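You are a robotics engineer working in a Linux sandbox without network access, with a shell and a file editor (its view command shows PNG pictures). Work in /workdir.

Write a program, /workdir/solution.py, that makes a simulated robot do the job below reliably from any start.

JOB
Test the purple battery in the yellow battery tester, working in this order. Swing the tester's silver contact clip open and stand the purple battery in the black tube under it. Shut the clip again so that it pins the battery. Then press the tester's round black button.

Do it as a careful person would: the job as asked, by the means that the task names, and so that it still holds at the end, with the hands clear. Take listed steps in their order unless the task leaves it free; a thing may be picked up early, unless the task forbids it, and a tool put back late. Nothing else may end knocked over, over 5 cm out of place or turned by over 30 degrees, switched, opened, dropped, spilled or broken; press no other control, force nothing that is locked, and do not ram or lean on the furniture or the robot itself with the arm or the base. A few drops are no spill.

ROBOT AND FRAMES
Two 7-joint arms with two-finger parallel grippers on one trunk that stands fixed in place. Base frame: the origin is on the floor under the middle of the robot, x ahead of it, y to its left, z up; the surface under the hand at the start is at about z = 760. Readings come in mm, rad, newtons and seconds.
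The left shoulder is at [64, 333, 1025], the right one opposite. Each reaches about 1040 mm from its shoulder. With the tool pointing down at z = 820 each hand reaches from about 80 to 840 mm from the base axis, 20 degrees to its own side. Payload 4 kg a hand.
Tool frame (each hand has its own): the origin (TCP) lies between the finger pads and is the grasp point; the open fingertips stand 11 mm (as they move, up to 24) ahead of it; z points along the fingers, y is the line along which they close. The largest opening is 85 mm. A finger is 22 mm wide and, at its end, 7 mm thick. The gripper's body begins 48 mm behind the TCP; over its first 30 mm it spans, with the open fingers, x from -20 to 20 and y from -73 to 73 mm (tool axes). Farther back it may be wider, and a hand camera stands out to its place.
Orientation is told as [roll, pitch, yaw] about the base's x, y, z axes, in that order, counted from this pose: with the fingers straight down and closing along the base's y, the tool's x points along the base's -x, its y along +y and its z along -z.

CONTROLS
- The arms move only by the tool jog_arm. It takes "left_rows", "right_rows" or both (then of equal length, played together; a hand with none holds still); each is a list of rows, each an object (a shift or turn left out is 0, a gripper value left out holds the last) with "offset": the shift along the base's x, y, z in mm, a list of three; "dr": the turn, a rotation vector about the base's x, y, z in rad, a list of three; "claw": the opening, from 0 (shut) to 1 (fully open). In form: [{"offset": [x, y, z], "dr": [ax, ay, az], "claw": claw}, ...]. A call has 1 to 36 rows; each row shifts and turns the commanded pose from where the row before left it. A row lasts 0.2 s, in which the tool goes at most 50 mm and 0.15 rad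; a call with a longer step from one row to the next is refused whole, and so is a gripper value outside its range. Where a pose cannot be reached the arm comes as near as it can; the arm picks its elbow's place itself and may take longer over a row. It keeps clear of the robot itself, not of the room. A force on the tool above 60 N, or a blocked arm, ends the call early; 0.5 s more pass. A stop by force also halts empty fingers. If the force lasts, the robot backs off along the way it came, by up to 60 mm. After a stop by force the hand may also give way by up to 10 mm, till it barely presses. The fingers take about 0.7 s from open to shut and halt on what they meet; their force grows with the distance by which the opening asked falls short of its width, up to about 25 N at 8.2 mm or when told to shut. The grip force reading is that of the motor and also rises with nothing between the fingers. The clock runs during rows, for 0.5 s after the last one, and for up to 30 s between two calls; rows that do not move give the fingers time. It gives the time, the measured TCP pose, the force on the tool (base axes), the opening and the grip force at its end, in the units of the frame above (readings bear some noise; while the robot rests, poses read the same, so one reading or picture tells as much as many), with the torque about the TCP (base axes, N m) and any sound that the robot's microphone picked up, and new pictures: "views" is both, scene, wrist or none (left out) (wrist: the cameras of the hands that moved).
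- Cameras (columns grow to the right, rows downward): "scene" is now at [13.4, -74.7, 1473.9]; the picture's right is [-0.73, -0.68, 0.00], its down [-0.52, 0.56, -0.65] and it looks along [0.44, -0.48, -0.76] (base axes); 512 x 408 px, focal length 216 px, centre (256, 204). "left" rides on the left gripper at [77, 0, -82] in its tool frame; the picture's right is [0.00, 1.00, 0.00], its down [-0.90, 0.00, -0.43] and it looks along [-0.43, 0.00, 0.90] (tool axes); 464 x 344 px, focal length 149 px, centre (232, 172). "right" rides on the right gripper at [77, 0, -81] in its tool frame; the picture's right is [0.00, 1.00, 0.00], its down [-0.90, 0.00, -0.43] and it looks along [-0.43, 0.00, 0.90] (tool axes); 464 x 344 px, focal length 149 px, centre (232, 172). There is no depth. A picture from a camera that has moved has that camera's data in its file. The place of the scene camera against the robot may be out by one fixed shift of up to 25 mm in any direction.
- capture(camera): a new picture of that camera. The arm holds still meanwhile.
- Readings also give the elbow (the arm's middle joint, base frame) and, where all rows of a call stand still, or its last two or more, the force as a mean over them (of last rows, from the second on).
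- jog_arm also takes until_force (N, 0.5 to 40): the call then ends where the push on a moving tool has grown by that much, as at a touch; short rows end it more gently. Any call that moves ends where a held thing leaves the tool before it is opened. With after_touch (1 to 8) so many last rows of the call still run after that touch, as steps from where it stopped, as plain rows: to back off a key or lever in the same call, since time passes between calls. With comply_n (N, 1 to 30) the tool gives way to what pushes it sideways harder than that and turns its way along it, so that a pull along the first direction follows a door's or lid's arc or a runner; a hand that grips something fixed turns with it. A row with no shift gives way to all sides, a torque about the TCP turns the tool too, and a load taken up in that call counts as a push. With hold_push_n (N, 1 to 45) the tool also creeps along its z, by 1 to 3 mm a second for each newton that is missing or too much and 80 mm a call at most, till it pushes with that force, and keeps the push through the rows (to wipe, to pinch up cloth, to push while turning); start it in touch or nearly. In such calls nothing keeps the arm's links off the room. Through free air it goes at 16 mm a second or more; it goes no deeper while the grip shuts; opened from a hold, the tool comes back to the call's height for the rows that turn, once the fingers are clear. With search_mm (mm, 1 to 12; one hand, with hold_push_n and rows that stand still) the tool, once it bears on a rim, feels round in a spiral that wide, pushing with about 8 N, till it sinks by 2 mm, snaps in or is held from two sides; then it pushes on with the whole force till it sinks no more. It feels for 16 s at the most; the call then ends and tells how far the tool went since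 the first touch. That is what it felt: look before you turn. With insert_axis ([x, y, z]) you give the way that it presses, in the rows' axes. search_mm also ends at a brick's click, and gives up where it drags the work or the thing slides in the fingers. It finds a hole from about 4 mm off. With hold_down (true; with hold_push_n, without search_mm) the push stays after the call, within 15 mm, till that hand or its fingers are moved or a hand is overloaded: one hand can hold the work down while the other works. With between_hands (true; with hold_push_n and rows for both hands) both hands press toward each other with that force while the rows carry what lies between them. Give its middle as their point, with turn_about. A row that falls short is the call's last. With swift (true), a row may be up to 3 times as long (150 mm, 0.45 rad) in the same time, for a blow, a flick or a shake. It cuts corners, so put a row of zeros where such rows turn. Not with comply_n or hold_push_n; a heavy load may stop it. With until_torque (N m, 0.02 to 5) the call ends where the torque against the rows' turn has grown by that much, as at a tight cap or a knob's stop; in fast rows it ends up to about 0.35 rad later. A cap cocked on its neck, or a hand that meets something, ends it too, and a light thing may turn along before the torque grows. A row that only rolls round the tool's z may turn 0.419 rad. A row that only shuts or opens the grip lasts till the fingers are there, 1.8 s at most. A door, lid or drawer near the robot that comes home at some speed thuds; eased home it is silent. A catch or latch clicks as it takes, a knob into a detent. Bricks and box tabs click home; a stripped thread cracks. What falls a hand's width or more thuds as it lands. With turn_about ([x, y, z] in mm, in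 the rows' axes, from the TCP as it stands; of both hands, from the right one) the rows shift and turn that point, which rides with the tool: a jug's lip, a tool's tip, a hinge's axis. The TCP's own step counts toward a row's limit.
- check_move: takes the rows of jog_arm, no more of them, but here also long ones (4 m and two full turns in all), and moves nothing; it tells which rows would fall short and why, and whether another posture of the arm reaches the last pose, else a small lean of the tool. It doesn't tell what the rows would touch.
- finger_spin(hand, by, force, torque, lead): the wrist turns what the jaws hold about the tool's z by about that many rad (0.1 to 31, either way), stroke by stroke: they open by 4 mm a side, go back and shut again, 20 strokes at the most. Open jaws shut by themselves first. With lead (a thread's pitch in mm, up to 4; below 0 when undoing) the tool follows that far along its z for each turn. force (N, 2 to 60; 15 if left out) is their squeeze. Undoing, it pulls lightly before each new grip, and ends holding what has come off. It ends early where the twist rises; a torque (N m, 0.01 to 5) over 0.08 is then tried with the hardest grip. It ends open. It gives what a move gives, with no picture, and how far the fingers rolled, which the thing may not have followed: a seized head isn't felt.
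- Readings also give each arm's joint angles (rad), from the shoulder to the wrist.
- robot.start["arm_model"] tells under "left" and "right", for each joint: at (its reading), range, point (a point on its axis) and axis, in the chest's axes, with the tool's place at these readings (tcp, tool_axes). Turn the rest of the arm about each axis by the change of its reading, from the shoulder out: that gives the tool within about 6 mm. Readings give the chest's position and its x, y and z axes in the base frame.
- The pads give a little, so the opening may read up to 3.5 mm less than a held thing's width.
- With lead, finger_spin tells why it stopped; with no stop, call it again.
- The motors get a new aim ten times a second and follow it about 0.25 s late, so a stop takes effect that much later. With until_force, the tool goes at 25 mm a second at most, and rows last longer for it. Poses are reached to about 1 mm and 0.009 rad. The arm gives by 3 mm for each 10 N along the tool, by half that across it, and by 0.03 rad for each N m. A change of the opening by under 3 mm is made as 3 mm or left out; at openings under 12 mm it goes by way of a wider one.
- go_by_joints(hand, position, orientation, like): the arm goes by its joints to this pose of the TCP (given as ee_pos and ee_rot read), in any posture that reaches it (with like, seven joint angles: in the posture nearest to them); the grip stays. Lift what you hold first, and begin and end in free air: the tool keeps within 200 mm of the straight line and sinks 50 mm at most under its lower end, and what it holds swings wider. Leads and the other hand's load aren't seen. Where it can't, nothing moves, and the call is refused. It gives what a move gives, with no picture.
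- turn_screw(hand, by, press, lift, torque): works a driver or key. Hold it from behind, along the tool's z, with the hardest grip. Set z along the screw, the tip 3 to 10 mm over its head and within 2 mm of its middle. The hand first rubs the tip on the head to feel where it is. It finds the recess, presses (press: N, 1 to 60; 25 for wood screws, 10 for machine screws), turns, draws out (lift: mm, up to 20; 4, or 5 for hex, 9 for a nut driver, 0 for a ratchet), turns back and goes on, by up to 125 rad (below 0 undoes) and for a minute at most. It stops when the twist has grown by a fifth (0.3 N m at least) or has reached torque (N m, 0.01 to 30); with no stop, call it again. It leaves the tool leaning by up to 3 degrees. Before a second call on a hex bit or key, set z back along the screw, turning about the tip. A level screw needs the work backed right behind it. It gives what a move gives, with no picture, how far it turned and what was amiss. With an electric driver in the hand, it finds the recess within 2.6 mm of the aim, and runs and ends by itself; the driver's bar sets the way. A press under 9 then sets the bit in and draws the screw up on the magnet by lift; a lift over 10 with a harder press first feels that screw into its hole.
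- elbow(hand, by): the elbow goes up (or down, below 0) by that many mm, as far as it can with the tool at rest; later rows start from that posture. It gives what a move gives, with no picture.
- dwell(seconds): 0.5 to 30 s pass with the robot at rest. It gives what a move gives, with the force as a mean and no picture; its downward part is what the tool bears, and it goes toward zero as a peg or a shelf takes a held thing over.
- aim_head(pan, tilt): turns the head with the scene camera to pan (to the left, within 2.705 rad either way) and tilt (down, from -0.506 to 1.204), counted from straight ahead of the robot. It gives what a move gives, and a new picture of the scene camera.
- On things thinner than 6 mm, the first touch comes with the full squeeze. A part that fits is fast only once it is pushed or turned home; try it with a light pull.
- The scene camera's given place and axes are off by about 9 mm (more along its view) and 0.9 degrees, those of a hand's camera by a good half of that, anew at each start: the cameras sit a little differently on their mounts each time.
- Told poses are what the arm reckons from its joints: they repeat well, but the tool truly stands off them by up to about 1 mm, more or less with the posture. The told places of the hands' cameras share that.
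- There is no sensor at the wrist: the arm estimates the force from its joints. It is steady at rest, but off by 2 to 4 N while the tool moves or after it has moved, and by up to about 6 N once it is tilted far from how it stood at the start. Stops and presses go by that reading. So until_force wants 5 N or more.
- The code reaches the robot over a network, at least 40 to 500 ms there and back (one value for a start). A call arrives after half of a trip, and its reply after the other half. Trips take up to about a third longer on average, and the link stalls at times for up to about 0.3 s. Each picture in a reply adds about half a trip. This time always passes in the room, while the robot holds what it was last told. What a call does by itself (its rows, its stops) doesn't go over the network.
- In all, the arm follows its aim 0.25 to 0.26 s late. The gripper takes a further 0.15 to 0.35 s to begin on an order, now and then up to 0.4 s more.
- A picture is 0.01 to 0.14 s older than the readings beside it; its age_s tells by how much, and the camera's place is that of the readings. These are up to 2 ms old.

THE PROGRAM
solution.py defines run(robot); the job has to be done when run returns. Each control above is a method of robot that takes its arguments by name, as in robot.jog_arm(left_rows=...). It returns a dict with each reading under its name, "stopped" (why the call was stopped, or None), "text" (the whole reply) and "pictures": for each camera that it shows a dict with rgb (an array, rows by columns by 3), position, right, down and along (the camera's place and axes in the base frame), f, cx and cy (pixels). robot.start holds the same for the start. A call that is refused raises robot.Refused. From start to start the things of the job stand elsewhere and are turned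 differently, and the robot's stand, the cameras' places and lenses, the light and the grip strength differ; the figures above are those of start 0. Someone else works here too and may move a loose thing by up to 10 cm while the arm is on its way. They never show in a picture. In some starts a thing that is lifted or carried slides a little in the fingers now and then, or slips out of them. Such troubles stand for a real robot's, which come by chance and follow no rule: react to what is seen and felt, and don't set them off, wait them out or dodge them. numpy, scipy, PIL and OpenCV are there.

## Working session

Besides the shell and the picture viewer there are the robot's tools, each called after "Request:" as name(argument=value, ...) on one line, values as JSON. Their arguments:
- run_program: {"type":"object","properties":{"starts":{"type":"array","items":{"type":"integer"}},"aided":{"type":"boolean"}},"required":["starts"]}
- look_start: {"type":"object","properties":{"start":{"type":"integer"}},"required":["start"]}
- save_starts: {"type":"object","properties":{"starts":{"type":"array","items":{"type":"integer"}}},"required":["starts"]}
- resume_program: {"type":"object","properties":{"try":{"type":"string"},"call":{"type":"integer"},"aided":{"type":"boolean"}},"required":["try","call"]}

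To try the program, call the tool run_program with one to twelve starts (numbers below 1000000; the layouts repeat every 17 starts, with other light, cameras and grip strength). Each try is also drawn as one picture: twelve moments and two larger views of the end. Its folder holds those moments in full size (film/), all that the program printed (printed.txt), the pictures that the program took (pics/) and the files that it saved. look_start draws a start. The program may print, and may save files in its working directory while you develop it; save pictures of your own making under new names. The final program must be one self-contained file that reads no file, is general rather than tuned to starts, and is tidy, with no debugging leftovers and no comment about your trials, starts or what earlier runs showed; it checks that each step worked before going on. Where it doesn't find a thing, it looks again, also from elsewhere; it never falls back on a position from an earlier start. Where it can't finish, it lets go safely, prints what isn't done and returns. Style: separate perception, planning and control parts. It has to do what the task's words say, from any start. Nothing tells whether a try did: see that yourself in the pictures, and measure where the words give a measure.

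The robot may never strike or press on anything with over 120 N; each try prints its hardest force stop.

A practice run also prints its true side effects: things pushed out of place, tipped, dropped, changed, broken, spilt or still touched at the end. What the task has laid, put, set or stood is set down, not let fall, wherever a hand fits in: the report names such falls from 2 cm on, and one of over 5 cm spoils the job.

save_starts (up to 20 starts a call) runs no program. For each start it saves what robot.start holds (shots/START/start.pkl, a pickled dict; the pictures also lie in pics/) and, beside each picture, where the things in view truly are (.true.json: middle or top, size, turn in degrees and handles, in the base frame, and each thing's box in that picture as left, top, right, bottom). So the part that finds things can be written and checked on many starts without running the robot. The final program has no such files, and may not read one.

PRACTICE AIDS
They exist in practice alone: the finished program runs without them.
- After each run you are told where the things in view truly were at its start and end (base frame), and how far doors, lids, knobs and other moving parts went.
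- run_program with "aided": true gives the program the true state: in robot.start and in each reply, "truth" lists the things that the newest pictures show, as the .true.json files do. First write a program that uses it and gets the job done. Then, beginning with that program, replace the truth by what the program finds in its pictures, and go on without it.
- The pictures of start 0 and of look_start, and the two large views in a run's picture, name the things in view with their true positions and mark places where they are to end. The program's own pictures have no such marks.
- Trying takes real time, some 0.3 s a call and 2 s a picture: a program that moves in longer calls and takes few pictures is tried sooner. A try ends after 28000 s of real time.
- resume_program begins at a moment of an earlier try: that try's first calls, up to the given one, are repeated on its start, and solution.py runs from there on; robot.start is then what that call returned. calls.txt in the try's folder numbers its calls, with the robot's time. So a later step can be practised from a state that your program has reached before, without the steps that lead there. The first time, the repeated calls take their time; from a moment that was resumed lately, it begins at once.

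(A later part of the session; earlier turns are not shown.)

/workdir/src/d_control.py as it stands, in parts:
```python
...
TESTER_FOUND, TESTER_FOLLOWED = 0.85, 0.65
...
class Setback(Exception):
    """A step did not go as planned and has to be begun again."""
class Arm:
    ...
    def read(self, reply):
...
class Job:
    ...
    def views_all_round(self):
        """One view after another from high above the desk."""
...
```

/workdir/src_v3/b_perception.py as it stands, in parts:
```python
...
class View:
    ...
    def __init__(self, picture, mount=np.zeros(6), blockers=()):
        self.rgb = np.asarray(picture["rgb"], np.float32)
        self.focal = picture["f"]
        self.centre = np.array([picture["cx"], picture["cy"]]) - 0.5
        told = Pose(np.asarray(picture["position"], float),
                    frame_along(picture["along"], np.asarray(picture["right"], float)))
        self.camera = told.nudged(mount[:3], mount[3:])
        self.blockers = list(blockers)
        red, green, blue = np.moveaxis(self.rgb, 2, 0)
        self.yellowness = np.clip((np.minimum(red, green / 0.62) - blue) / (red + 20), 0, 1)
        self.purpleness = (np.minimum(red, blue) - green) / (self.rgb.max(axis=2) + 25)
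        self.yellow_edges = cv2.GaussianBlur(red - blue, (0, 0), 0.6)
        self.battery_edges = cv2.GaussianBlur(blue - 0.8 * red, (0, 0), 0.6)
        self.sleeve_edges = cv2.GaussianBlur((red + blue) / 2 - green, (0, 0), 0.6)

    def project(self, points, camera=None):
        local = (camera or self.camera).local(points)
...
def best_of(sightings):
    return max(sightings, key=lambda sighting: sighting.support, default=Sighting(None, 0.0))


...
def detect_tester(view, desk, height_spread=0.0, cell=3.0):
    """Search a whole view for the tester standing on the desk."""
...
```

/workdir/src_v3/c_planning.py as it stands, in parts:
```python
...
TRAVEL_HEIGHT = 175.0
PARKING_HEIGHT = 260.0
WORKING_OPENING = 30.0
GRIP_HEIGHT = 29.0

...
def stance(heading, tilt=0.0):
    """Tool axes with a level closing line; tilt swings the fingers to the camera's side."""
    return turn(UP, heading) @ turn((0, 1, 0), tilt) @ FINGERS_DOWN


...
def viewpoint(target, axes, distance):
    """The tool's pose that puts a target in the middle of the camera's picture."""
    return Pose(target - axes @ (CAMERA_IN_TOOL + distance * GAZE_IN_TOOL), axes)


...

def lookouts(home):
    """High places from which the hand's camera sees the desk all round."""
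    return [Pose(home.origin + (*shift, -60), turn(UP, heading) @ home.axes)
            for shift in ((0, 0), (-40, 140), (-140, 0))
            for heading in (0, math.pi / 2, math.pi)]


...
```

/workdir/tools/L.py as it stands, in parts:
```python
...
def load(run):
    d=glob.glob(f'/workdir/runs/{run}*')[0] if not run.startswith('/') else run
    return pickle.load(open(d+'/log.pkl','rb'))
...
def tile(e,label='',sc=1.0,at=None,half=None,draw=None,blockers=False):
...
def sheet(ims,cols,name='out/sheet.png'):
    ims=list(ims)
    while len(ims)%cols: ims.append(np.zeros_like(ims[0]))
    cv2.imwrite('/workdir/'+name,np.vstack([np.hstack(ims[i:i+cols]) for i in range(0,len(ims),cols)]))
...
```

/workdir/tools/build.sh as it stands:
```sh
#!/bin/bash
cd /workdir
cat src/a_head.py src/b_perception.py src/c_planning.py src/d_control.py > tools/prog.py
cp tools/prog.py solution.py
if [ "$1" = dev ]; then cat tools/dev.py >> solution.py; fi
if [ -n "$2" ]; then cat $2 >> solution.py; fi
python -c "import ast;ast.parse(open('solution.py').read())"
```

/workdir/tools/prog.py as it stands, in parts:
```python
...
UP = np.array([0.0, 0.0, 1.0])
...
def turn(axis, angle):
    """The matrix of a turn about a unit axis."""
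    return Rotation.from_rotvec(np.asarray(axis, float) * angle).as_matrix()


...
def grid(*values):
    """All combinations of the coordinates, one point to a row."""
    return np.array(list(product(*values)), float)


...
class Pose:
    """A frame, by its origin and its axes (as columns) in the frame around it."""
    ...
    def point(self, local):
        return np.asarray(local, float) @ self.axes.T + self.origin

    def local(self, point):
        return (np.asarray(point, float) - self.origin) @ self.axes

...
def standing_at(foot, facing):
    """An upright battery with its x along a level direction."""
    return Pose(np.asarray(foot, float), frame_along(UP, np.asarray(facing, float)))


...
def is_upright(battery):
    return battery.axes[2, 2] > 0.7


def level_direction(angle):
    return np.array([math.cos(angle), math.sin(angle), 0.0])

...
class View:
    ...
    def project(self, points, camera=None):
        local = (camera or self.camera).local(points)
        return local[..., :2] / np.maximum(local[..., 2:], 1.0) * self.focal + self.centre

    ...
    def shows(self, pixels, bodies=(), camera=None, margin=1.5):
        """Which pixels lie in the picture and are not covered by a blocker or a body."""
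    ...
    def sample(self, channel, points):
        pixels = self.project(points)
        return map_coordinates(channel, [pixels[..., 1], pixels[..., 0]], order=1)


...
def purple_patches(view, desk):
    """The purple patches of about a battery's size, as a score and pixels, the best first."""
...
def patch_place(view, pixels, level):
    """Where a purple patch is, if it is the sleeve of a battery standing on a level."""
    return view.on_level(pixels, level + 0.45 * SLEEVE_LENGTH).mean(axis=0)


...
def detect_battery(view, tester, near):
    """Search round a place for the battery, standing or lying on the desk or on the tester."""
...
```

```bash
cd /workdir && cat src/d_control.py
```

```text
# ======================================================================================
# Control
# ======================================================================================

MAX_ROWS = 36
MAX_ROUNDS = 24

# How much of a thing's outline a picture must bear out, to find it and to keep track of it.
TESTER_FOUND, TESTER_FOLLOWED = 0.85, 0.65
BATTERY_FOUND, BATTERY_FOLLOWED, BATTERY_HELD = 0.72, 0.4, 0.3


class Setback(Exception):
    """A step did not go as planned and has to be begun again."""


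class Arm:
    """The right arm's moves, each checked against its readings."""

    def __init__(self, robot):
        self.robot = robot
        self.neutral_heading = math.pi
        self.read(robot.start)
        self.aim = self.home = self.tool
        self.home_joints = self.joints

    def read(self, reply):
        axes = Rotation.from_euler("xyz", reply["right_ee_rot"]).as_matrix() @ FINGERS_DOWN
        self.tool = Pose(np.array(reply["right_ee_pos"], float), axes)
        self.width = reply["right_width"]
        self.joints = np.array(reply["right_joint angles"], float)
        self.clicked = "click" in reply["text"]
        if axes[2, 2] < -0.93:
            self.neutral_heading = heading_of(axes) - self.joints[6]

    def play(self, rows, **options):
        """Run the rows; returns why they were stopped, or None."""
        for first in range(0, len(rows), MAX_ROWS):
            reply = self.robot.jog_arm(right_rows=rows[first:first + MAX_ROWS], **options)
            self.read(reply)
            self.aim = self.tool
            if reply["stopped"]:
                return reply["stopped"]
        return None

    def move(self, *poses, step=40.0, **options):
        """Go through the poses. Rows count from the last aim, which readings only bear out."""
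        goal = poses[-1]
        for path in (poses, poses[-2:]):
            stopped = self.play(rows_along(self.aim, path, step), **options)
            if stopped:
                raise Setback(f"a move was stopped: {stopped}")
            miss = self.tool.origin - goal.origin
            if np.linalg.norm(miss) < 2.5 and np.linalg.norm(turn_between(self.tool, goal)) < 0.04:
                self.aim = Pose(goal.origin + 0.3 * miss, self.tool.axes)
                return
        raise Setback("a pose is out of reach")

    def travel(self, goal, level, step=40.0):
        self.move(*route(self.aim, goal, level, self.neutral_heading), step=step)

    def reaches(self, goal, level):
        rows = rows_along(self.aim, route(self.aim, goal, level, self.neutral_heading), 150, 0.5)
        return "fall short" not in self.robot.check_move(right_rows=rows)["text"]

    def rise(self, level):
        self.play(rows_along(self.aim, [at_least(self.aim, level)], 25))

    def unwind(self):
        """Go back to the first posture if the arm has wound itself far from it."""
        if abs(self.joints - self.home_joints)[:6].max() > 1.5:
            self.rise(self.home.origin[2] - 50)
            start = self.robot.start
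            with suppress(self.robot.Refused):
                self.read(self.robot.go_by_joints(
                    hand="right", position=start["right_ee_pos"],
                    orientation=start["right_ee_rot"], like=start["right_joint angles"]))
            self.aim = self.tool

    def push(self, depth, force, step=2.0):
        """Go straight down till a touch; returns whether there was one."""
        rows = rows_along(self.aim, [self.aim.shifted(-UP * depth)], step)
        return self.play(rows, until_force=force) is not None

    def swing(self, pivot, axis, angle, sink):
        """Turn about a hinge, sinking a little at first so as not to lift the work."""
        count = math.ceil(abs(angle) / math.radians(5))
        rows = [{"dr": (axis * angle / count).tolist()} for _ in range(count)]
        rows[0]["offset"] = [0.0, 0.0, -sink]
        stopped = self.play(rows, turn_about=(pivot - self.aim.origin).tolist())
        if stopped:
            raise Setback(f"the swing was stopped: {stopped}")

    def set_opening(self, opening):
        self.read(self.robot.jog_arm(right_rows=[{"claw": opening / FULL_OPENING}]))

    def holds(self, thickness):
        return thickness - 3.5 < self.width < thickness + 2.0

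    def still_grips(self):
        self.set_opening(0)
        return self.width > 5

    def bodies(self):
        return [self.tool.point(body) for body in finger_bodies(self.width)]


class Job:
    """The steps of the job and what is known of the scene."""

    def __init__(self, robot):
        self.robot = robot
        self.arm = Arm(robot)
        self.mount = np.zeros(6)
        self.calibrated = False
        self.tester = None
        self.desk = DESK_HEIGHT
        self.recent_views = []
        self.taken_from = self.first_grip = self.grip = None
        self.times_laid = 0
        self.shut, self.loaded, self.pressed = True, False, False

    # ---- Looking -----------------------------------------------------------------------

    def look(self):
        picture = self.robot.capture(camera="right")["pictures"]["right"]
        view = View(picture, self.mount, self.arm.bodies())
        self.recent_views = [view, *self.recent_views[:5]]
        return view

    def travel(self, goal, step=40.0):
        self.arm.travel(goal, self.desk + TRAVEL_HEIGHT, step)

    def reaches(self, goal):
        return self.arm.reaches(goal, self.desk + TRAVEL_HEIGHT)

    def look_from(self, pose):
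        self.travel(pose)
        return self.look()

    def views_all_round(self):
        """One view after another from high above the desk."""
        yield self.look()
        for pose in lookouts(self.arm.home):
            try:
                yield self.look_from(pose)
            except Setback:
                continue

    def find_tester(self):
        for view in self.views_all_round():
            sighting = detect_tester(view, self.desk, 0 if self.calibrated else 10)
            if sighting.support > TESTER_FOUND:
                self.tester = Pose(np.append(sighting.pose.origin[:2], self.desk),
                                   sighting.pose.axes)
                return
        raise Setback("the tester is not in sight")

    def calibrate_camera(self):
        views = [self.look_from(self.tester @ tester_viewpoint(*look))
                 for look in CALIBRATION_LOOKS]
        sighting, mount = calibrate(views, self.tester)
        if sighting.support < TESTER_FOLLOWED:
            self.tester = None
            raise Setback("the views of the tester do not agree")
        self.tester, self.desk = sighting.pose, sighting.pose.origin[2]
        self.mount, self.calibrated = mount, True

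    def follow_tester(self, view):
        """Find the tester again in a view; returns how far its tube has moved."""
        sighting = track_tester(view, self.tester)
        if sighting.support < TESTER_FOUND:
            sighting = best_of([sighting, detect_tester(view, self.desk)])
        if sighting.support < TESTER_FOLLOWED:
            self.tester = None
            raise Setback("the tester is no longer where it was")
        moved = np.linalg.norm(sighting.pose.point(HINGE) - self.tester.point(HINGE))
        self.tester = sighting.pose
        return moved

    def look_at_tester(self, look):
        for _ in range(3):
            view = self.look_from(self.tester @ tester_viewpoint(*look))
            if self.follow_tester(view) < 10:
                return view
        raise Setback("the tester keeps moving")

    def inspect(self):
        """See where the tester is, how its clip stands and whether the battery is in."""
        self.arm.set_opening(FULL_OPENING)
        if self.tester is None:
            self.find_tester()
        if not self.calibrated:
            self.calibrate_camera()
        self.shut = clip_covers_tube(self.look_at_tester(OVERHEAD_LOOK), self.tester)
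        self.loaded = battery_in_tube(self.look_at_tester(FRONT_LOOK), self.tester)

    def approach(self, target, opening):
        """Come down to a pose in the tester's frame, looking again on the way."""
        self.travel(at_least(self.tester @ target, self.desk + TRAVEL_HEIGHT))
        self.arm.set_opening(opening)
        if self.follow_tester(self.look()) > 5:
            raise Setback("the tester was moved")
        self.arm.move((self.tester @ target).shifted(UP * 25))
        if self.follow_tester(self.look()) > 4:
            raise Setback("the tester was moved")
        self.arm.move(self.tester @ target, step=5, until_force=12)
        if self.follow_tester(self.look()) > 2.5:
            raise Setback("the tester was moved")

    # ---- The clip and the button -------------------------------------------------------

    def swing_clip(self, swing):
        self.approach(swing.grasp, WORKING_OPENING)
        self.arm.set_opening(0)
        if not self.arm.holds(CLIP_WIDTH):
            raise Setback("the fingers missed the clip")
        self.arm.swing(self.tester.point(HINGE), -self.tester.axes[:, 0], swing.angle, 1.2)
        self.let_go()

    def open_clip(self):
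        self.swing_clip(OPENING_SWING)

    def shut_clip(self):
        self.swing_clip(SHUTTING_SWING)

    def seat_clip(self):
        """Press the clip home and feel that it lies level on the battery."""
        self.approach(CLIP_PRESS.shifted(UP * 8), 0)
        touched = self.arm.push(14, 8)
        height = self.arm.tool.origin[2] - (self.tester @ CLIP_PRESS).origin[2]
        self.rise()
        if not touched or height > 4:
            raise Setback("the clip does not lie on the battery")

    def press_button(self):
        self.seat_clip()
        self.approach(BUTTON_PRESS.shifted(UP * 6), 0)
        lowest = (self.tester @ BUTTON_PRESS).origin[2] - 18
        for force in (30, 40):
            self.arm.push(self.arm.tool.origin[2] - lowest, force, step=1.5)
            self.pressed = self.arm.clicked
            if self.pressed:
                break
        self.rise()
        if not self.pressed:
            raise Setback("the button did not click")

    # ---- The battery -------------------------------------------------------------------

    def purple_places(self):
        """Places worth a closer look: from the latest views first, then from new ones."""
        def places(views):
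            patches = [(score, patch_place(view, pixels, self.desk))
                       for view in views for score, pixels in purple_patches(view, self.desk)]
            return [place for _, place in sorted(patches, key=lambda patch: -patch[0])]

        yield from places(self.recent_views)
        for view in self.views_all_round():
            yield from places([view])

    def find_battery(self):
        """Look at each purple place, from several sides since the sleeve may be in shade."""
        tried = []
        for place in self.purple_places():
            if any(np.linalg.norm(place - other) < 30 for other in tried):
                continue
            tried.append(place)
            for swing in (0, 2.0, -0.9):
                pose = battery_viewpoint(place, heading_of(self.tester.axes) + FRONT + swing)
                if not self.reaches(pose):
                    continue
                view = self.look_from(pose)
                sighting = detect_battery(view, self.tester, place)
                if sighting.support > BATTERY_FOUND:
                    return sighting.pose, clutter_points(view, sighting.pose, self.tester)
        raise Setback("the purple battery is not in sight")

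    def follow_battery(self, battery, leeway):
        sighting = track_battery(self.look(), battery)
        moved = np.linalg.norm(sighting.pose.origin - battery.origin)
        if sighting.support < BATTERY_FOLLOWED or moved > leeway:
            raise Setback("the battery is no longer seen where it was")
        return sighting.pose

    def take(self, battery, grasp):
        """Come down on the battery in stages, looking again at each, and grip it."""
        self.travel((battery @ grasp.tool).shifted(UP * 95))
        self.arm.set_opening(grasp.opening)
        for leeway, height in ((10, 32), (5, 0)):
            battery = self.follow_battery(battery, leeway)
            self.arm.move((battery @ grasp.tool).shifted(UP * height), step=5, until_force=12)
        battery = self.follow_battery(battery, 3)
        self.arm.set_opening(0)
        if not self.arm.holds(grasp.thickness):
            raise Setback("the fingers missed the battery")
        self.taken_from = battery
        self.first_grip = self.grip = grip_on(self.arm.tool, battery)

    def set_down(self, place):
        self.travel((place @ self.grip.inverse()).shifted(UP * 15), step=20)
        if not self.arm.push(25, 7):
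            raise Setback("there is nothing to set the battery on")
        self.let_go()

    def follow_grip(self, view):
        """See how the battery now sits between the fingers."""
        if not self.arm.holds(2 * BATTERY_RADIUS):
            raise Setback("the battery slipped out")
        sighting = track_held_battery(view, self.arm.tool @ self.first_grip)
        if sighting.support < BATTERY_HELD:
            raise Setback("the battery cannot be made out in the hand")
        self.grip = grip_on(self.arm.tool, sighting.pose)
        view.blockers.append(sighting.pose.point(battery_corners()))

    def line_up(self, height):
        """Look, and bring the battery's foot over the tube; False if the tester has moved."""
        view = self.look()
        self.follow_grip(view)
        if self.follow_tester(view) > 4:
            self.travel(over_tube(self.tester, self.grip, 122), step=25)
            return False
        self.arm.move(over_tube(self.tester, self.grip, height), step=5, until_force=12)
        return True

    def insert_battery(self):
        """Lower the battery to the tube's floor; if it meets the rim, lift and aim again."""
        self.travel(over_tube(self.tester, self.grip, 122), step=25)
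        for _ in range(8):
            if not all(self.line_up(TUBE_TOP + gap) for gap in (15, 5, 3)):
                continue
            touched = self.arm.push(TUBE_TOP + 8 - BOX_TOP, 7)
            foot = self.tester.local(self.arm.tool.point(self.grip.origin))
            if touched and foot[2] < BOX_TOP + 8:
                self.let_go()
                return
            self.arm.move(self.arm.aim.shifted(UP * (TUBE_TOP + 15 - foot[2])), step=10)
        raise Setback("the battery does not go into the tube")

    def load_battery(self):
        battery, clutter = self.find_battery()
        around = Surroundings(self.tester, clutter, self.arm.neutral_heading)
        if is_upright(battery):
            self.take(self.first_in_reach(around.facings(battery), UPRIGHT_GRASP), UPRIGHT_GRASP)
            self.insert_battery()
        else:
            self.load_fallen_battery(battery, around)

    def load_fallen_battery(self, battery, around):
        """Take it at a slant where it lies, or else first lay it where that is easier."""
        bed = self.first_in_reach(around.beds(battery), SLANTED_GRASP)
        gain = around.cost(battery, SLANTED_GRASP) - around.cost(bed, SLANTED_GRASP)
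        if gain < 2 + 5 * self.times_laid and self.reaches(battery @ SLANTED_GRASP.tool):
            self.times_laid = 0
            self.take(battery, SLANTED_GRASP)
            self.insert_battery()
        else:
            self.take(battery, around.flat_grasp(battery, bed))
            self.set_down(bed)
            self.times_laid += 1

    def first_in_reach(self, batteries, grasp):
        for battery in batteries:
            if self.reaches(battery @ grasp.tool):
                return battery
        raise Setback("the battery is out of reach")

    # ---- The whole job -----------------------------------------------------------------

    def rise(self):
        self.arm.rise(self.desk + TRAVEL_HEIGHT)

    def let_go(self):
        self.grip = None
        self.arm.set_opening(min(max(self.arm.width + 12, WORKING_OPENING), FULL_OPENING))
        self.rise()

    def withdraw(self):
        """After a setback: set down what is held and get the hand clear."""
        if self.grip is not None and self.arm.still_grips():
            try:
                self.set_down(self.taken_from)
            except Setback:
                self.arm.push(self.arm.tool.origin[2] - self.desk, 7, step=5)
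        self.let_go()
        self.arm.unwind()

    def steps_left(self):
        """The steps still to do, by name, as the latest inspection found things."""
        steps = []
        if not self.loaded:
            if self.shut:
                steps.append(("open the clip", self.open_clip))
            steps.append(("stand the battery in the tube", self.load_battery))
        if steps or not self.shut:
            steps.append(("shut the clip", self.shut_clip))
        if steps or not self.pressed:
            steps.append(("press the button", self.press_button))
        return steps

    def carry_out(self):
        """Inspect, do the first step that is left, and so on till none is."""
        for rounds_left in reversed(range(MAX_ROUNDS)):
            try:
                self.inspect()
                if not (self.steps_left() and rounds_left):
                    break
                name, step = self.steps_left()[0]
                print(f"Next: {name}.")
                self.pressed = False
                step()
            except (Setback, self.robot.Refused) as setback:
                print(f"Setback: {setback}.")
                self.withdraw()
        self.arm.rise(self.desk + PARKING_HEIGHT)
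        undone = ", ".join(name for name, _ in self.steps_left())
        print(f"Not done: {undone}." if undone else "Done: the battery is pinned and tested.")


def run(robot):
    Job(robot).carry_out()
```

```bash
cd /workdir && python - <<'EOF'
import re
def sub(path, old, new):
    s = open(path).read()
    assert s.count(old) == 1, (path, old[:50], s.count(old))
    open(path, 'w').write(s.replace(old, new))

sub('src/c_planning.py', '''def lookouts(home):
    """High places from which the hand's camera sees the desk all round."""
    return [Pose(home.origin + (*shift, -60), turn(UP, heading) @ home.axes)
            for shift in ((0, 0), (-40, 140), (-140, 0))
            for heading in (0, math.pi / 2, math.pi)]
''', '''def lookouts(desk):
    """High places from which the hand's camera sweeps the arm's reach, there and back."""
    sweeps = ((1, (-45, -25, -5, -65)), (-1, (-65, -45, -25)))
    return [viewpoint(SWEEP_RADIUS * level_direction(bearing) + UP * desk,
                      stance(bearing + side * math.pi / 2), 340)
            for side, bearings in sweeps for bearing in np.radians(bearings)]
''')
sub('src/c_planning.py', '''PARKING_HEIGHT = 260.0
''', '''PARKING_HEIGHT = 260.0
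SWEEP_RADIUS = 680.0
''')
sub('src/d_control.py', 'lookouts(self.arm.home)', 'lookouts(self.desk)')

sub('src/d_control.py', '''        for view in self.views_all_round():
            sighting = detect_tester(view, self.desk, 0 if self.calibrated else 10)
            if sighting.support > TESTER_FOUND:
                self.tester = Pose(np.append(sighting.pose.origin[:2], self.desk),
                                   sighting.pose.axes)
                return
        raise Setback("the tester is not in sight")
''', '''        """Look round till the tester shows clearly; failing that, take the best sighting."""
        best = best_of([])
        for view in self.views_all_round():
            best = best_of([best, detect_tester(view, self.desk, 0 if self.calibrated else 10)])
            if best.support > TESTER_FOUND:
                break
        if best.support < TESTER_FOLLOWED:
            raise Setback("the tester is not in sight")
        self.tester = Pose(np.append(best.pose.origin[:2], self.desk), best.pose.axes)
''')

sub('src/b_perception.py', '''        self.battery_edges = cv2.GaussianBlur(blue - 0.8 * red, (0, 0), 0.6)
        self.sleeve_edges = cv2.GaussianBlur((red + blue) / 2 - green, (0, 0), 0.6)
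''', '''        self.sleeve_edges = cv2.GaussianBlur((red + blue) / 2 - green, (0, 0), 0.6)
        self.battery_edges = cv2.GaussianBlur(blue - 0.8 * red, (0, 0), 0.6) + self.sleeve_edges
''')
EOF
cat tools/t4.py; echo ------; cat tools/t7.py; echo -----; cat tools/raw.py; echo ----; cat tools/dev.py; echo ----; cat tools/L.py; ls runs
```

```text
import sys,re;sys.path.insert(0,'/workdir/tools')
from L import *
rng=np.random.default_rng(0)
true=[];false=[];det=[];wrong=[];tsup={};held=[]
for d in sorted(sum((glob.glob(f'/workdir/runs/{a}*') for a in sys.argv[1:]),[])):
    L,C=load(d); n=int(d.split('start')[-1])%17
    s=pickle.load(open(f'/workdir/shots/{n}/start.pkl','rb'))
    fb=[e for e in L if 'follow_battery' in e['tag']]
    G=standing_at((*fb[-1]['tool'][0][:2],fb[-1]['desk']),(1,0,0)); g0=None
    for i,e in enumerate(L):
        v=view(e); t=e['tag']
        if 'follow_battery' in t:
            true.append((track_battery(v,G).support,d[-8:],i))
            for k in range(4):
                a=rng.uniform(0,6.3); false.append(track_battery(v,G.shifted(level_direction(a)*rng.uniform(16,50))).support)
        if 'find_battery' in t:
            T=Pose(*e['tester']); f=detect_battery(v,T); det.append((f.support,bool(f.pose and is_upright(f.pose)),f.pose and round(float(np.linalg.norm(f.pose.origin-G.origin)),1)))
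        if 'look_at' in t and i>len(L)-12:
            f=detect_battery(v,Pose(*e['tester'])); wrong.append((f.support,d[-8:],i,f.pose and Pose(*e['tester']).local(f.pose.origin).round()))
        if 'approach' in t or 'line_up' in t:
            if e['grip']:
                g0=g0 or e['grip']; f=fit_battery(v,Pose(*e['tool'])@Pose(*g0),(.7,.7,4,0,.02,0)); held.append(f.support); v.blockers.append(f.pose.point(battery_corners()))
            tsup.setdefault(t.split('/')[0][:4],[]).append(track_tester(v,Pose(*e['tester'])).support)
print('true',[(round(a,2),b,c) for a,b,c in sorted(true)[:5]]); print('false',np.sort(false)[-6:],len(false))
print('det',sorted(det,key=lambda x:x[0])[:4],'max err',max(x[2] for x in det),all(x[1] for x in det)); print('wrong',[(round(w[0],2),*w[1:]) for w in sorted(wrong,key=lambda x:-x[0])[:5]])
print('held',np.sort(held)[:5]); print({k:np.sort(v)[:4] for k,v in tsup.items()})
------
import sys;sys.path.insert(0,'/workdir/tools')
from raw import *
rng=np.random.default_rng(0)
cases=[]
for d in sorted(sum((glob.glob(f'/workdir/runs/{a}*') for a in ('011','012','013','018')),[])):
    L,C=load(d); g0=None; fb=[e for e in L if 'follow_battery' in e['tag']]
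    G=standing_at((*fb[-1]['tool'][0][:2],fb[-1]['desk']),(1,0,0))
    for e in fb[-3:]: cases.append(('desk',e,G,true_bat(e)))
    for e in L:
        if 'line_up' in e['tag']:
            g0=g0 or e['grip']; cases.append(('held',e,Pose(*e['tool'])@Pose(*g0),true_bat(e)))
k=float(sys.argv[1])
for gain in ((1,1,1),(1.08,1,0.85),(0.9,1,1.12)):
    R={'desk':[],'held':[],'false':[],'ed':[],'eh':[]}
    for kind,e,G,b in cases:
        e=dict(e,pic=dict(e['pic'],rgb=np.clip(e['pic']['rgb']*np.array(gain),0,255))); v=view(e); v.battery_edges=v.battery_edges+k*v.sleeve_edges
        if kind=='desk':
            f=track_battery(v,G.shifted(level_direction(rng.uniform(0,6.3))*1.5)); R['false'].append(track_battery(v,G.shifted(level_direction(rng.uniform(0,6.3))*rng.uniform(14,30))).support)
        else: f=track_held_battery(v,G)
        R[kind].append(f.support)
        if b: R['e'+kind[0]].append(f.pose.point(UP*25)-b['centre'])
    print(k,gain,'desk',np.percentile(R['desk'],(0,3,10,50)),'held',np.percentile(R['held'],(0,3,10,50)),'false',np.sort(R['false'])[-3:],'err',np.sqrt((np.array(R['ed'])[:,:2]**2).sum(1).mean()).round(2),np.array(R['eh']).mean(0),np.array(R['eh']).std(0))
-----
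import sys,json;sys.path.insert(0,'/workdir/tools')
from L import *
def rawpic(f):
    d=json.load(open(f[:-4]+'.json')); d['rgb']=cv2.imread(f)[:,:,::-1]; return d
def tool_of(p):
    cam=frame_along(p['along'],np.array(p['right'])); 
    inn=frame_along(GAZE_IN_TOOL,np.array([0,1.,0])); ax=cam@inn.T
    return Pose(np.array(p['position'])-ax@CAMERA_IN_TOOL,ax)
----


# ---- dev only
import pickle, sys
_LOG=[]
_look=Job.look
def _dev_look(self):
    r=self.robot.capture(camera="right")
    f=sys._getframe(1); tag=[]
    while f and f.f_code.co_name!='carry_out':
        tag.append(f.f_code.co_name); f=f.f_back
    pic=r['pictures']['right']
    _LOG.append(dict(tag='/'.join(tag[::-1]),pic=pic,truth=r.get('truth'),tool=(self.arm.tool.origin,self.arm.tool.axes),width=self.arm.width,mount=self.mount,
        tester=None if self.tester is None else (self.tester.origin,self.tester.axes),grip=None if self.grip is None else (self.grip.origin,self.grip.axes),desk=self.desk,calls=len(_CALLS)))
    class R:
        def capture(s,camera): return r
    keep=self.robot; self.robot=R()
    try: return _look(self)
    finally: self.robot=keep
Job.look=_dev_look
_CALLS=[]
_read=Arm.read
def _dev_read(self,reply):
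    _read(self,reply)
    f=sys._getframe(1); tag=[]
    while f and f.f_code.co_name not in('carry_out','run'):
        tag+=[f.f_code.co_name]*(f.f_code.co_name not in('play','_dev_play')); f=f.f_back
    _CALLS.append(dict(tag='/'.join(tag[::-1]),**{k:v for k,v in reply.items() if k not in('pictures','arm_model') and not k.startswith('left')}))
Arm.read=_dev_read
_play=Arm.play
def _dev_play(self,rows,**o):
    r=_play(self,rows,**o); _CALLS[-1]['rows']=rows; _CALLS[-1]['opts']=o; return r
Arm.play=_dev_play
_run=run
def run(robot):
    try: _run(robot)
    finally: pickle.dump((_LOG,_CALLS),open('log.pkl','wb'))
----
import sys,pickle,glob;sys.path.insert(0,'/workdir/tools')
from prog import *
import prog
np.set_printoptions(suppress=True,precision=2,linewidth=200)
def load(run):
    d=glob.glob(f'/workdir/runs/{run}*')[0] if not run.startswith('/') else run
    return pickle.load(open(d+'/log.pkl','rb'))
class FA(Arm):
    def __init__(s,e): s.tool=Pose(*e['tool']); s.width=e['width']
def view(e,mount=None): return View(e['pic'],e['mount'] if mount is None else mount,FA(e).bodies())
def true_tester(e):
    t=[t for t in e['truth'] or [] if t['name']=='battery tester']
    return Pose(np.array([*t[0]['centre'][:2],760.]),turn(UP,math.radians(t[0]['yaw']))) if t else None
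def true_bat(e):
    b=[t for t in e['truth'] or [] if t['name']=='rechargeable battery' and (t['yaw']!=-45.0 or t['tilt']!=0)]
    return b[0] if b else None
def tile(e,label='',sc=1.0,at=None,half=None,draw=None,blockers=False):
    v=view(e); im=np.ascontiguousarray(e['pic']['rgb'][:,:,::-1])
    if at is None: M=np.array([[sc,0,(sc-1)/2],[0,sc,(sc-1)/2]]); size=(int(im.shape[1]*sc),int(im.shape[0]*sc))
    else:
        c=v.project(np.asarray(at,float)); S=int(2*half*sc); M=np.array([[sc,0,S/2-sc*c[0]],[0,sc,S/2-sc*c[1]]]); size=(S,S)
    im=cv2.warpAffine(im,M,size,flags=cv2.INTER_CUBIC)
    f=lambda P:(v.project(P)@M[:,:2].T+M[:,2])
    if blockers:
        for b in v.blockers: cv2.polylines(im,[cv2.convexHull(f(b).astype(np.int32))],True,(0,255,0),1)
    if draw is not None:
        for q in f(draw): cv2.circle(im,(int(round(q[0])),int(round(q[1]))),1,(255,255,0),-1)
    cv2.putText(im,label,(4,16),0,0.5,(0,255,0),2); return im
def sheet(ims,cols,name='out/sheet.png'):
    ims=list(ims)
    while len(ims)%cols: ims.append(np.zeros_like(ims[0]))
    cv2.imwrite('/workdir/'+name,np.vstack([np.hstack(ims[i:i+cols]) for i in range(0,len(ims),cols)]))
def short(t): return '/'.join(x[:9] for x in t.split('/')[:3])
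if __name__=='__main__':
    L,C=load(sys.argv[1]); idx=eval(sys.argv[2]); cols=int(sys.argv[3]); sc=float(sys.argv[4])
    sheet([tile(L[i],f'{i} '+short(L[i]['tag']),sc,blockers=len(sys.argv)>5) for i in idx if i<len(L)],cols)
002_start0
003_start0
004_start0
005_start0
006_start0
006_start5
006_start9
007_start1
007_start12
009_start5
010_start5
011_start1
011_start2
011_start3
011_start4
011_start6
011_start7
012_start10
012_start11
012_start12
012_start13
012_start14
012_start15
012_start16
012_start8
013_start100
013_start101
013_start102
013_start103
013_start104
013_start105
013_start106
013_start107
014_start0
014_start1
014_start2
014_start3
015_start3
016_start4
016_start5
016_start6
016_start7
016_start8
016_start9
017_start10
017_start11
017_start12
017_start13
018_start108
018_start109
018_start110
018_start111
018_start112
018_start113
018_start114
018_start115
018_start116
018_start117
018_start118
018_start119
019_start2041
019_start2042
019_start2043
019_start2044
019_start2045
019_start2046
019_start2047
019_start2048
019_start2049
```

```bash
cd /workdir && export OMP_NUM_THREADS=1 OPENBLAS_NUM_THREADS=1 && tools/build.sh dev && cat > tools/t8.py <<'EOF'
import sys,re;sys.path.insert(0,'/workdir/tools')
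from L import *
gain=np.array(eval(sys.argv[1]))
det=[];wrong=[];intube=[];clip=[]
for d in sorted(sum((glob.glob(f'/workdir/runs/{a}*') for a in ('011','012','013','018')),[])):
    L,C=load(d)
    fb=[e for e in L if 'follow_battery' in e['tag']]
    if not fb: continue
    G=standing_at((*fb[-1]['tool'][0][:2],fb[-1]['desk']),(1,0,0))
    last=[i for i,e in enumerate(L) if 'line_up' in e['tag']]
    for i,e in enumerate(L):
        t=e['tag']
        e=dict(e,pic=dict(e['pic'],rgb=np.clip(e['pic']['rgb']*gain,0,255)))
        if 'find_battery' in t and 'views_all' not in t:
            v=view(e);T=Pose(*e['tester']); f=detect_battery(v,T,G.origin)
            det.append((round(f.support,2),d[-8:],i,bool(f.pose and is_upright(f.pose)),f.pose and round(float(np.linalg.norm(f.pose.origin-G.origin)),1)))
        if 'look_at' in t and last and i>last[-1] and i>len(L)-12:
            v=view(e);T=Pose(*e['tester'])
            for sc,px in purple_patches(v,e['desk'])[:3]:
                f=detect_battery(v,T,patch_place(v,px,e['desk'])); wrong.append((round(f.support,2),d[-8:],i,f.pose and T.local(f.pose.origin).round()))
print(gain,'det',len(det),sorted(det)[:6],'max err',max(x[4] or 0 for x in det if x[0]>0.55),all(x[3] for x in det if x[0]>0.55)); print('wrong',len(wrong),sorted(wrong,key=lambda x:-x[0])[:6])
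EOF
nproc; for g in "(1,1,1)" "(1.08,1,0.85)" "(0.9,1,1.12)"; do python tools/t8.py "$g" & done; wait
```

```text
1
[1.08 1.   0.85] det 41 [(0.0, 'start107', 24, False, None), (0.0, 'start107', 32, False, None), (0.0, 'start107', 36, False, None), (0.0, 'start116', 12, False, None), (np.float64(0.75), 'start113', 12, True, 1.1), (np.float64(0.83), 'start105', 12, True, 0.8)] max err 2.8 True
wrong 73 [(np.float64(0.67), '_start13', 25, array([ 23., 249.,   7.])), (np.float64(0.6), '1_start4', 25, array([-38.,  49.,  37.])), (np.float64(0.56), '1_start7', 33, array([-42.,  48.,  37.])), (np.float64(0.56), '_start14', 33, array([-40.,  51.,  37.])), (np.float64(0.56), '_start15', 32, array([-25.,   6.,   0.])), (np.float64(0.54), 'start102', 25, array([-40.,  49.,  37.]))]
[1 1 1] det 41 [(np.float64(0.81), '_start14', 12, True, 0.1), (np.float64(0.81), 'start106', 12, True, 1.2), (np.float64(0.85), 'start100', 12, True, 1.5), (np.float64(0.85), 'start113', 12, True, 0.3), (np.float64(0.9), '1_start1', 12, True, 0.5), (np.float64(0.9), 'start107', 16, True, 1.5)] max err 2.7 True
wrong 101 [(np.float64(0.69), '_start13', 33, array([ 25., 311.,   7.])), (np.float64(0.69), '_start16', 25, array([ -1., 464.,   7.])), (np.float64(0.67), '_start11', 33, array([-40.,  48.,  37.])), (np.float64(0.67), '_start13', 25, array([ 25., 304.,   7.])), (np.float64(0.67), '_start13', 25, array([ 25., 304.,   7.])), (np.float64(0.62), '1_start4', 25, array([-38.,  49.,  37.]))]
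[0.9  1.   1.12] det 41 [(np.float64(0.75), 'start116', 12, True, 3.5), (np.float64(0.79), '_start14', 12, True, 0.1), (np.float64(0.79), 'start106', 12, True, 1.3), (np.float64(0.79), 'start107', 20, True, 1.5), (np.float64(0.79), 'start108', 12, True, 1.6), (np.float64(0.81), '1_start1', 12, True, 0.8)] max err 3.5 True
wrong 126 [(np.float64(0.62), '_start15', 33, array([-36.,  43.,   0.])), (np.float64(0.62), 'start100', 25, array([-35.,  43.,   0.])), (np.float64(0.6), '_start12', 25, array([-37.,  43.,   0.])), (np.float64(0.6), 'start110', 25, array([-37.,  39.,   0.])), (np.float64(0.6), 'start112', 25, array([-38.,  43.,   0.])), (np.float64(0.6), 'start112', 33, array([-39.,  42.,   0.]))]
```

```bash
cd /workdir && export OMP_NUM_THREADS=1 OPENBLAS_NUM_THREADS=1 && cat > tools/t9.py <<'EOF'
import sys,re;sys.path.insert(0,'/workdir/tools')
from L import *
ims=[]
for run,i,loc in (('012_start13',33,(25,311,7)),('012_start16',25,(-1,464,7)),('012_start11',33,(-40,48,37)),('011_start4',25,(-38,49,37))):
    L,C=load(run); e=L[i]; T=Pose(*e['tester'])
    ims.append(tile(e,run,8,at=T.point(loc),half=30)); 
for run,i in (('018_start116',12),('013_start107',24)):
    L,C=load(run); e=L[i]; fb=[e for e in L if 'follow_battery' in e['tag']]
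    ims.append(tile(e,run,8,at=(*fb[-1]['tool'][0][:2],780),half=30))
sheet(ims,3)
EOF
python tools/t9.py
```

```text
(no output)
```

View /workdir/out/sheet.png

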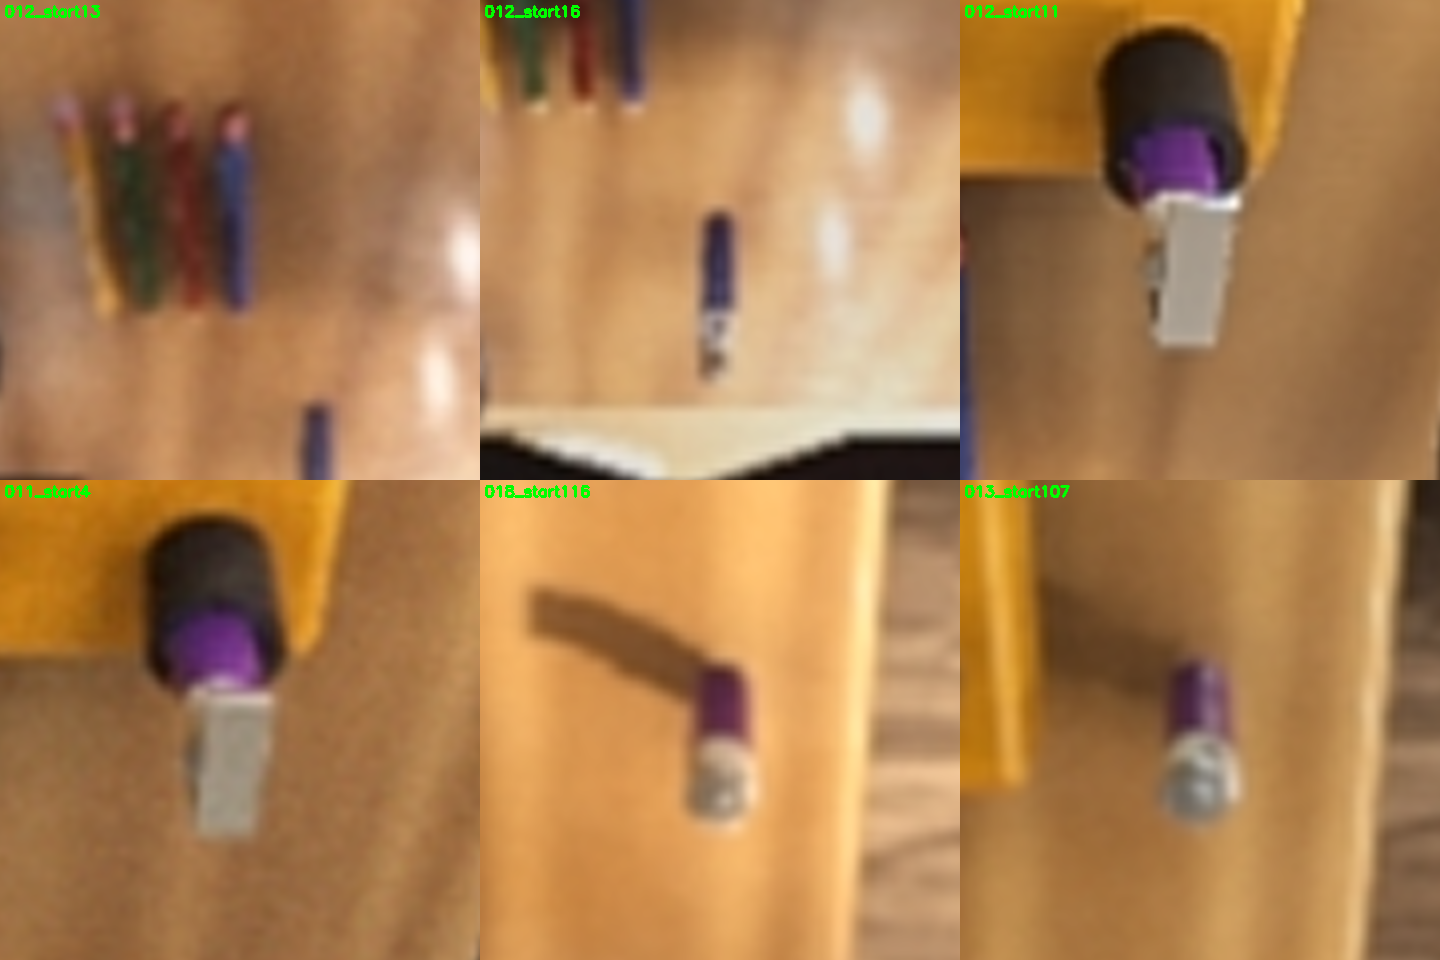

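```bash
cd /workdir && export OMP_NUM_THREADS=1 OPENBLAS_NUM_THREADS=1 && ls shots | head -50 && python - <<'EOF'
import json,glob
for n in range(17):
    fs=glob.glob(f'/workdir/shots/{n}/pics/*.true.json')
    seen={}
    for f in fs:
        d=json.load(open(f))
        d=d if isinstance(d,list) else d.get('things',d)
        for t in d:
            if 'batter' in t['name'] or 'cell' in t['name']: seen[(t['name'],tuple(t['centre']))]=t
    print(n,[(k[0],k[1],v.get('yaw'),v.get('size'),v.get('colour')) for k,v in seen.items()])
print(d[0])
EOF
```

```text
0
1
10
11
12
13
14
15
16
17
18
19
2
20
21
22
23
24
25
26
27
28
29
3
30
31
32
33
34
35
36
4
5
6
7
8
9
0 [('rechargeable battery', (497.0, -304.0, 785.0), 16.0, [14.0, 14.0, 50.0], None), ('battery tester', (428.0, -512.0, 799.0), -45.0, [110.0, 80.0, 78.0], None), ('rechargeable battery', (244.0, -527.0, 785.0), -45.0, [14.0, 14.0, 50.0], None)]
1 [('rechargeable battery', (415.0, -394.0, 785.0), -111.0, [14.0, 14.0, 50.0], None), ('battery tester', (462.0, -613.0, 799.0), -45.0, [110.0, 80.0, 78.0], None), ('rechargeable battery', (278.0, -627.0, 785.0), -45.0, [14.0, 14.0, 50.0], None), ('rechargeable battery', (767.0, -279.0, 785.0), -45.0, [14.0, 14.0, 50.0], None), ('rechargeable battery', (799.0, -247.0, 785.0), -45.0, [14.0, 14.0, 50.0], None)]
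2 [('rechargeable battery', (535.0, -325.0, 785.0), 63.0, [14.0, 14.0, 50.0], None), ('battery tester', (501.0, -503.0, 799.0), -45.0, [110.0, 80.0, 78.0], None), ('rechargeable battery', (317.0, -518.0, 785.0), -45.0, [14.0, 14.0, 50.0], None)]
3 [('rechargeable battery', (448.0, -577.0, 785.0), 139.0, [14.0, 14.0, 50.0], None), ('rechargeable battery', (339.0, -566.0, 785.0), -45.0, [14.0, 14.0, 50.0], None), ('battery tester', (523.0, -552.0, 799.0), -45.0, [110.0, 80.0, 78.0], None)]
4 [('rechargeable battery', (508.0, -419.0, 785.0), 158.0, [14.0, 14.0, 50.0], None), ('battery tester', (434.0, -519.0, 799.0), -45.0, [110.0, 80.0, 78.0], None), ('rechargeable battery', (250.0, -533.0, 785.0), -45.0, [14.0, 14.0, 50.0], None)]
5 [('rechargeable battery', (318.0, -436.0, 785.0), -64.0, [14.0, 14.0, 50.0], None), ('battery tester', (362.0, -517.0, 799.0), -45.0, [110.0, 80.0, 78.0], None), ('rechargeable battery', (178.0, -532.0, 785.0), -45.0, [14.0, 14.0, 50.0], None)]
6 [('rechargeable battery', (496.0, -314.0, 785.0), -76.0, [14.0, 14.0, 50.0], None), ('rechargeable battery', (336.0, -569.0, 785.0), -45.0, [14.0, 14.0, 50.0], None), ('battery tester', (520.0, -555.0, 799.0), -45.0, [110.0, 80.0, 78.0], None), ('rechargeable battery', (767.0, -279.0, 785.0), -45.0, [14.0, 14.0, 50.0], None), ('rechargeable battery', (799.0, -247.0, 785.0), -45.0, [14.0, 14.0, 50.0], None)]
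7 [('rechargeable battery', (255.0, -501.0, 785.0), -171.0, [14.0, 14.0, 50.0], None), ('rechargeable battery', (217.0, -617.0, 785.0), -45.0, [14.0, 14.0, 50.0], None), ('battery tester', (401.0, -603.0, 799.0), -45.0, [110.0, 80.0, 78.0], None), ('rechargeable battery', (697.0, -279.0, 785.0), -45.0, [14.0, 14.0, 50.0], None)]
8 [('rechargeable battery', (494.0, -386.0, 785.0), -151.0, [14.0, 14.0, 50.0], None), ('rechargeable battery', (283.0, -566.0, 785.0), -45.0, [14.0, 14.0, 50.0], None), ('battery tester', (467.0, -551.0, 799.0), -45.0, [110.0, 80.0, 78.0], None)]
9 [('rechargeable battery', (474.0, -424.0, 785.0), -87.0, [14.0, 14.0, 50.0], None), ('battery tester', (528.0, -612.0, 799.0), -45.0, [110.0, 80.0, 78.0], None), ('rechargeable battery', (344.0, -626.0, 785.0), -45.0, [14.0, 14.0, 50.0], None)]
10 [('rechargeable battery', (351.0, -459.0, 785.0), -67.0, [14.0, 14.0, 50.0], None), ('battery tester', (436.0, -520.0, 799.0), -45.0, [110.0, 80.0, 78.0], None), ('rechargeable battery', (252.0, -535.0, 785.0), -45.0, [14.0, 14.0, 50.0], None), ('rechargeable battery', (767.0, -279.0, 785.0), -45.0, [14.0, 14.0, 50.0], None), ('rechargeable battery', (799.0, -247.0, 785.0), -45.0, [14.0, 14.0, 50.0], None)]
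11 [('rechargeable battery', (406.0, -356.0, 785.0), -165.0, [14.0, 14.0, 50.0], None), ('rechargeable battery', (313.0, -522.0, 785.0), -45.0, [14.0, 14.0, 50.0], None), ('battery tester', (497.0, -508.0, 799.0), -45.0, [110.0, 80.0, 78.0], None)]
12 [('rechargeable battery', (552.0, -324.0, 785.0), 79.0, [14.0, 14.0, 50.0], None), ('rechargeable battery', (305.0, -587.0, 785.0), -45.0, [14.0, 14.0, 50.0], None), ('battery tester', (489.0, -573.0, 799.0), -45.0, [110.0, 80.0, 78.0], None)]
13 [('rechargeable battery', (509.0, -389.0, 785.0), -136.0, [14.0, 14.0, 50.0], None), ('battery tester', (352.0, -652.0, 799.0), -45.0, [110.0, 80.0, 78.0], None), ('rechargeable battery', (169.0, -666.0, 785.0), -45.0, [14.0, 14.0, 50.0], None)]
14 [('rechargeable battery', (339.0, -475.0, 785.0), 7.0, [14.0, 14.0, 50.0], None), ('battery tester', (451.0, -536.0, 799.0), -45.0, [110.0, 80.0, 78.0], None), ('rechargeable battery', (267.0, -550.0, 785.0), -45.0, [14.0, 14.0, 50.0], None)]
15 [('rechargeable battery', (481.0, -352.0, 785.0), -92.0, [14.0, 14.0, 50.0], None), ('battery tester', (401.0, -556.0, 799.0), -45.0, [110.0, 80.0, 78.0], None), ('rechargeable battery', (217.0, -571.0, 785.0), -45.0, [14.0, 14.0, 50.0], None)]
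16 [('rechargeable battery', (378.0, -419.0, 785.0), -49.0, [14.0, 14.0, 50.0], None), ('battery tester', (462.0, -613.0, 799.0), -45.0, [110.0, 80.0, 78.0], None), ('rechargeable battery', (278.0, -627.0, 785.0), -45.0, [14.0, 14.0, 50.0], None)]
{'name': 'tester contact clip', 'centre': [448.0, -584.0, 840.0], 'handles': [[438.0, -594.0, 840.0]], 'moves': 'turns', 'axis': [-0.71, 0.71, 0.0], 'pivot': [458.0, -574.0, 841.0], 'now': -0.0, 'shut_open': [0.0, 100.0], 'box': [0, 138, 10, 147]}
```

```bash
cd /workdir && export OMP_NUM_THREADS=1 OPENBLAS_NUM_THREADS=1 && cat > tools/t10.py <<'EOF'
import sys,json;sys.path.insert(0,'/workdir/tools')
from L import *
from collections import defaultdict
def bats(n):
    seen={}
    for m in (n,n+17,n+34):
      for f in glob.glob(f'/workdir/shots/{m}/pics/*.true.json'):
        for t in json.load(open(f)):
            if t['name']=='rechargeable battery' and t['yaw']==-45: seen[tuple(t['centre'])]=t
    return list(seen)
rows=[];tiles=defaultdict(list)
for d in sorted(sum((glob.glob(f'/workdir/runs/{a}*') for a in ('011','012','013','018')),[])):
    L,C=load(d); n=int(d.split('start')[-1])%17
    fb=[i for i,e in enumerate(L) if 'follow_battery' in e['tag']]
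    if not fb: continue
    G=np.array([*L[fb[-1]]['tool'][0][:2],785])
    for i,e in enumerate(L[:fb[0]]):
        if i<5: continue
        v=view(e); st=cv2.GaussianBlur(v.purpleness,(0,0),0.7)
        for kind,c in [('true',G)]+[('near' if b[0]<500 else 'far',np.array(b)) for b in bats(n)]:
            P=c+grid((-4,0,4),(-4,0,4),np.linspace(-20,4,7))
            px=v.project(P); dist=v.camera.local(c)[2]
            if dist<30 or not v.shows(px).all(): continue
            s=v.sample(st,P); k=np.argsort(-s)[:8]
            rgb=np.array([v.sample(v.rgb[:,:,j],P[k]).mean() for j in range(3)])
            rows.append((kind,d.split('/')[-1],i,dist,s.max(),*rgb,*c))
pickle.dump(rows,open('/workdir/out/cols.pkl','wb'))
for kind in ('true','near','far'):
    R=[r for r in rows if r[0]==kind]
    for lo,hi in ((0,200),(200,300),(300,1000)):
        a=np.array([r[4:8] for r in R if lo<r[3]<hi])
        if len(a): print(kind,lo,hi,len(a),'purple',np.percentile(a[:,0],(0,5,25,50,75,95,100)),'rgb',np.median(a[:,1:],0))
EOF
python tools/t10.py
```

```text
Traceback (most recent call last):
  File "/workdir/tools/t10.py", line 20, in <module>
    for kind,c in [('true',G)]+[('near' if b[0]<500 else 'far',np.array(b)) for b in bats(n)]:
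                                                                                     ~~~~^^^
  File "/workdir/tools/t10.py", line 9, in bats
    if t['name']=='rechargeable battery' and t['yaw']==-45: seen[tuple(t['centre'])]=t
       ~^^^^^^^^
TypeError: string indices must be integers, not 'str'
```

```bash
cd /workdir && export OMP_NUM_THREADS=1 OPENBLAS_NUM_THREADS=1 && sed -i "s/for t in json.load(open(f)):/for t in json.load(open(f))['things']:/" tools/t10.py && python tools/t10.py
```

```text
true 0 200 40 purple [0.19 0.22 0.35 0.41 0.44 0.45 0.46] rgb [112.07  51.02 108.69]
true 200 300 128 purple [-0.04  0.06  0.3   0.36  0.39  0.42  0.46] rgb [90.93 43.29 93.78]
true 300 1000 49 purple [0.31 0.33 0.35 0.38 0.4  0.43 0.44] rgb [ 96.66  46.35 107.83]
near 0 200 81 purple [-0.21 -0.21 -0.19 -0.17 -0.14 -0.07 -0.02] rgb [108.69  60.02  33.22]
near 200 300 85 purple [-0.17 -0.16 -0.12 -0.08 -0.05 -0.01  0.  ] rgb [143.49 105.84  88.49]
far 300 1000 92 purple [-0.22 -0.03  0.01  0.04  0.06  0.1   0.12] rgb [ 93.47  85.69 106.51]
```

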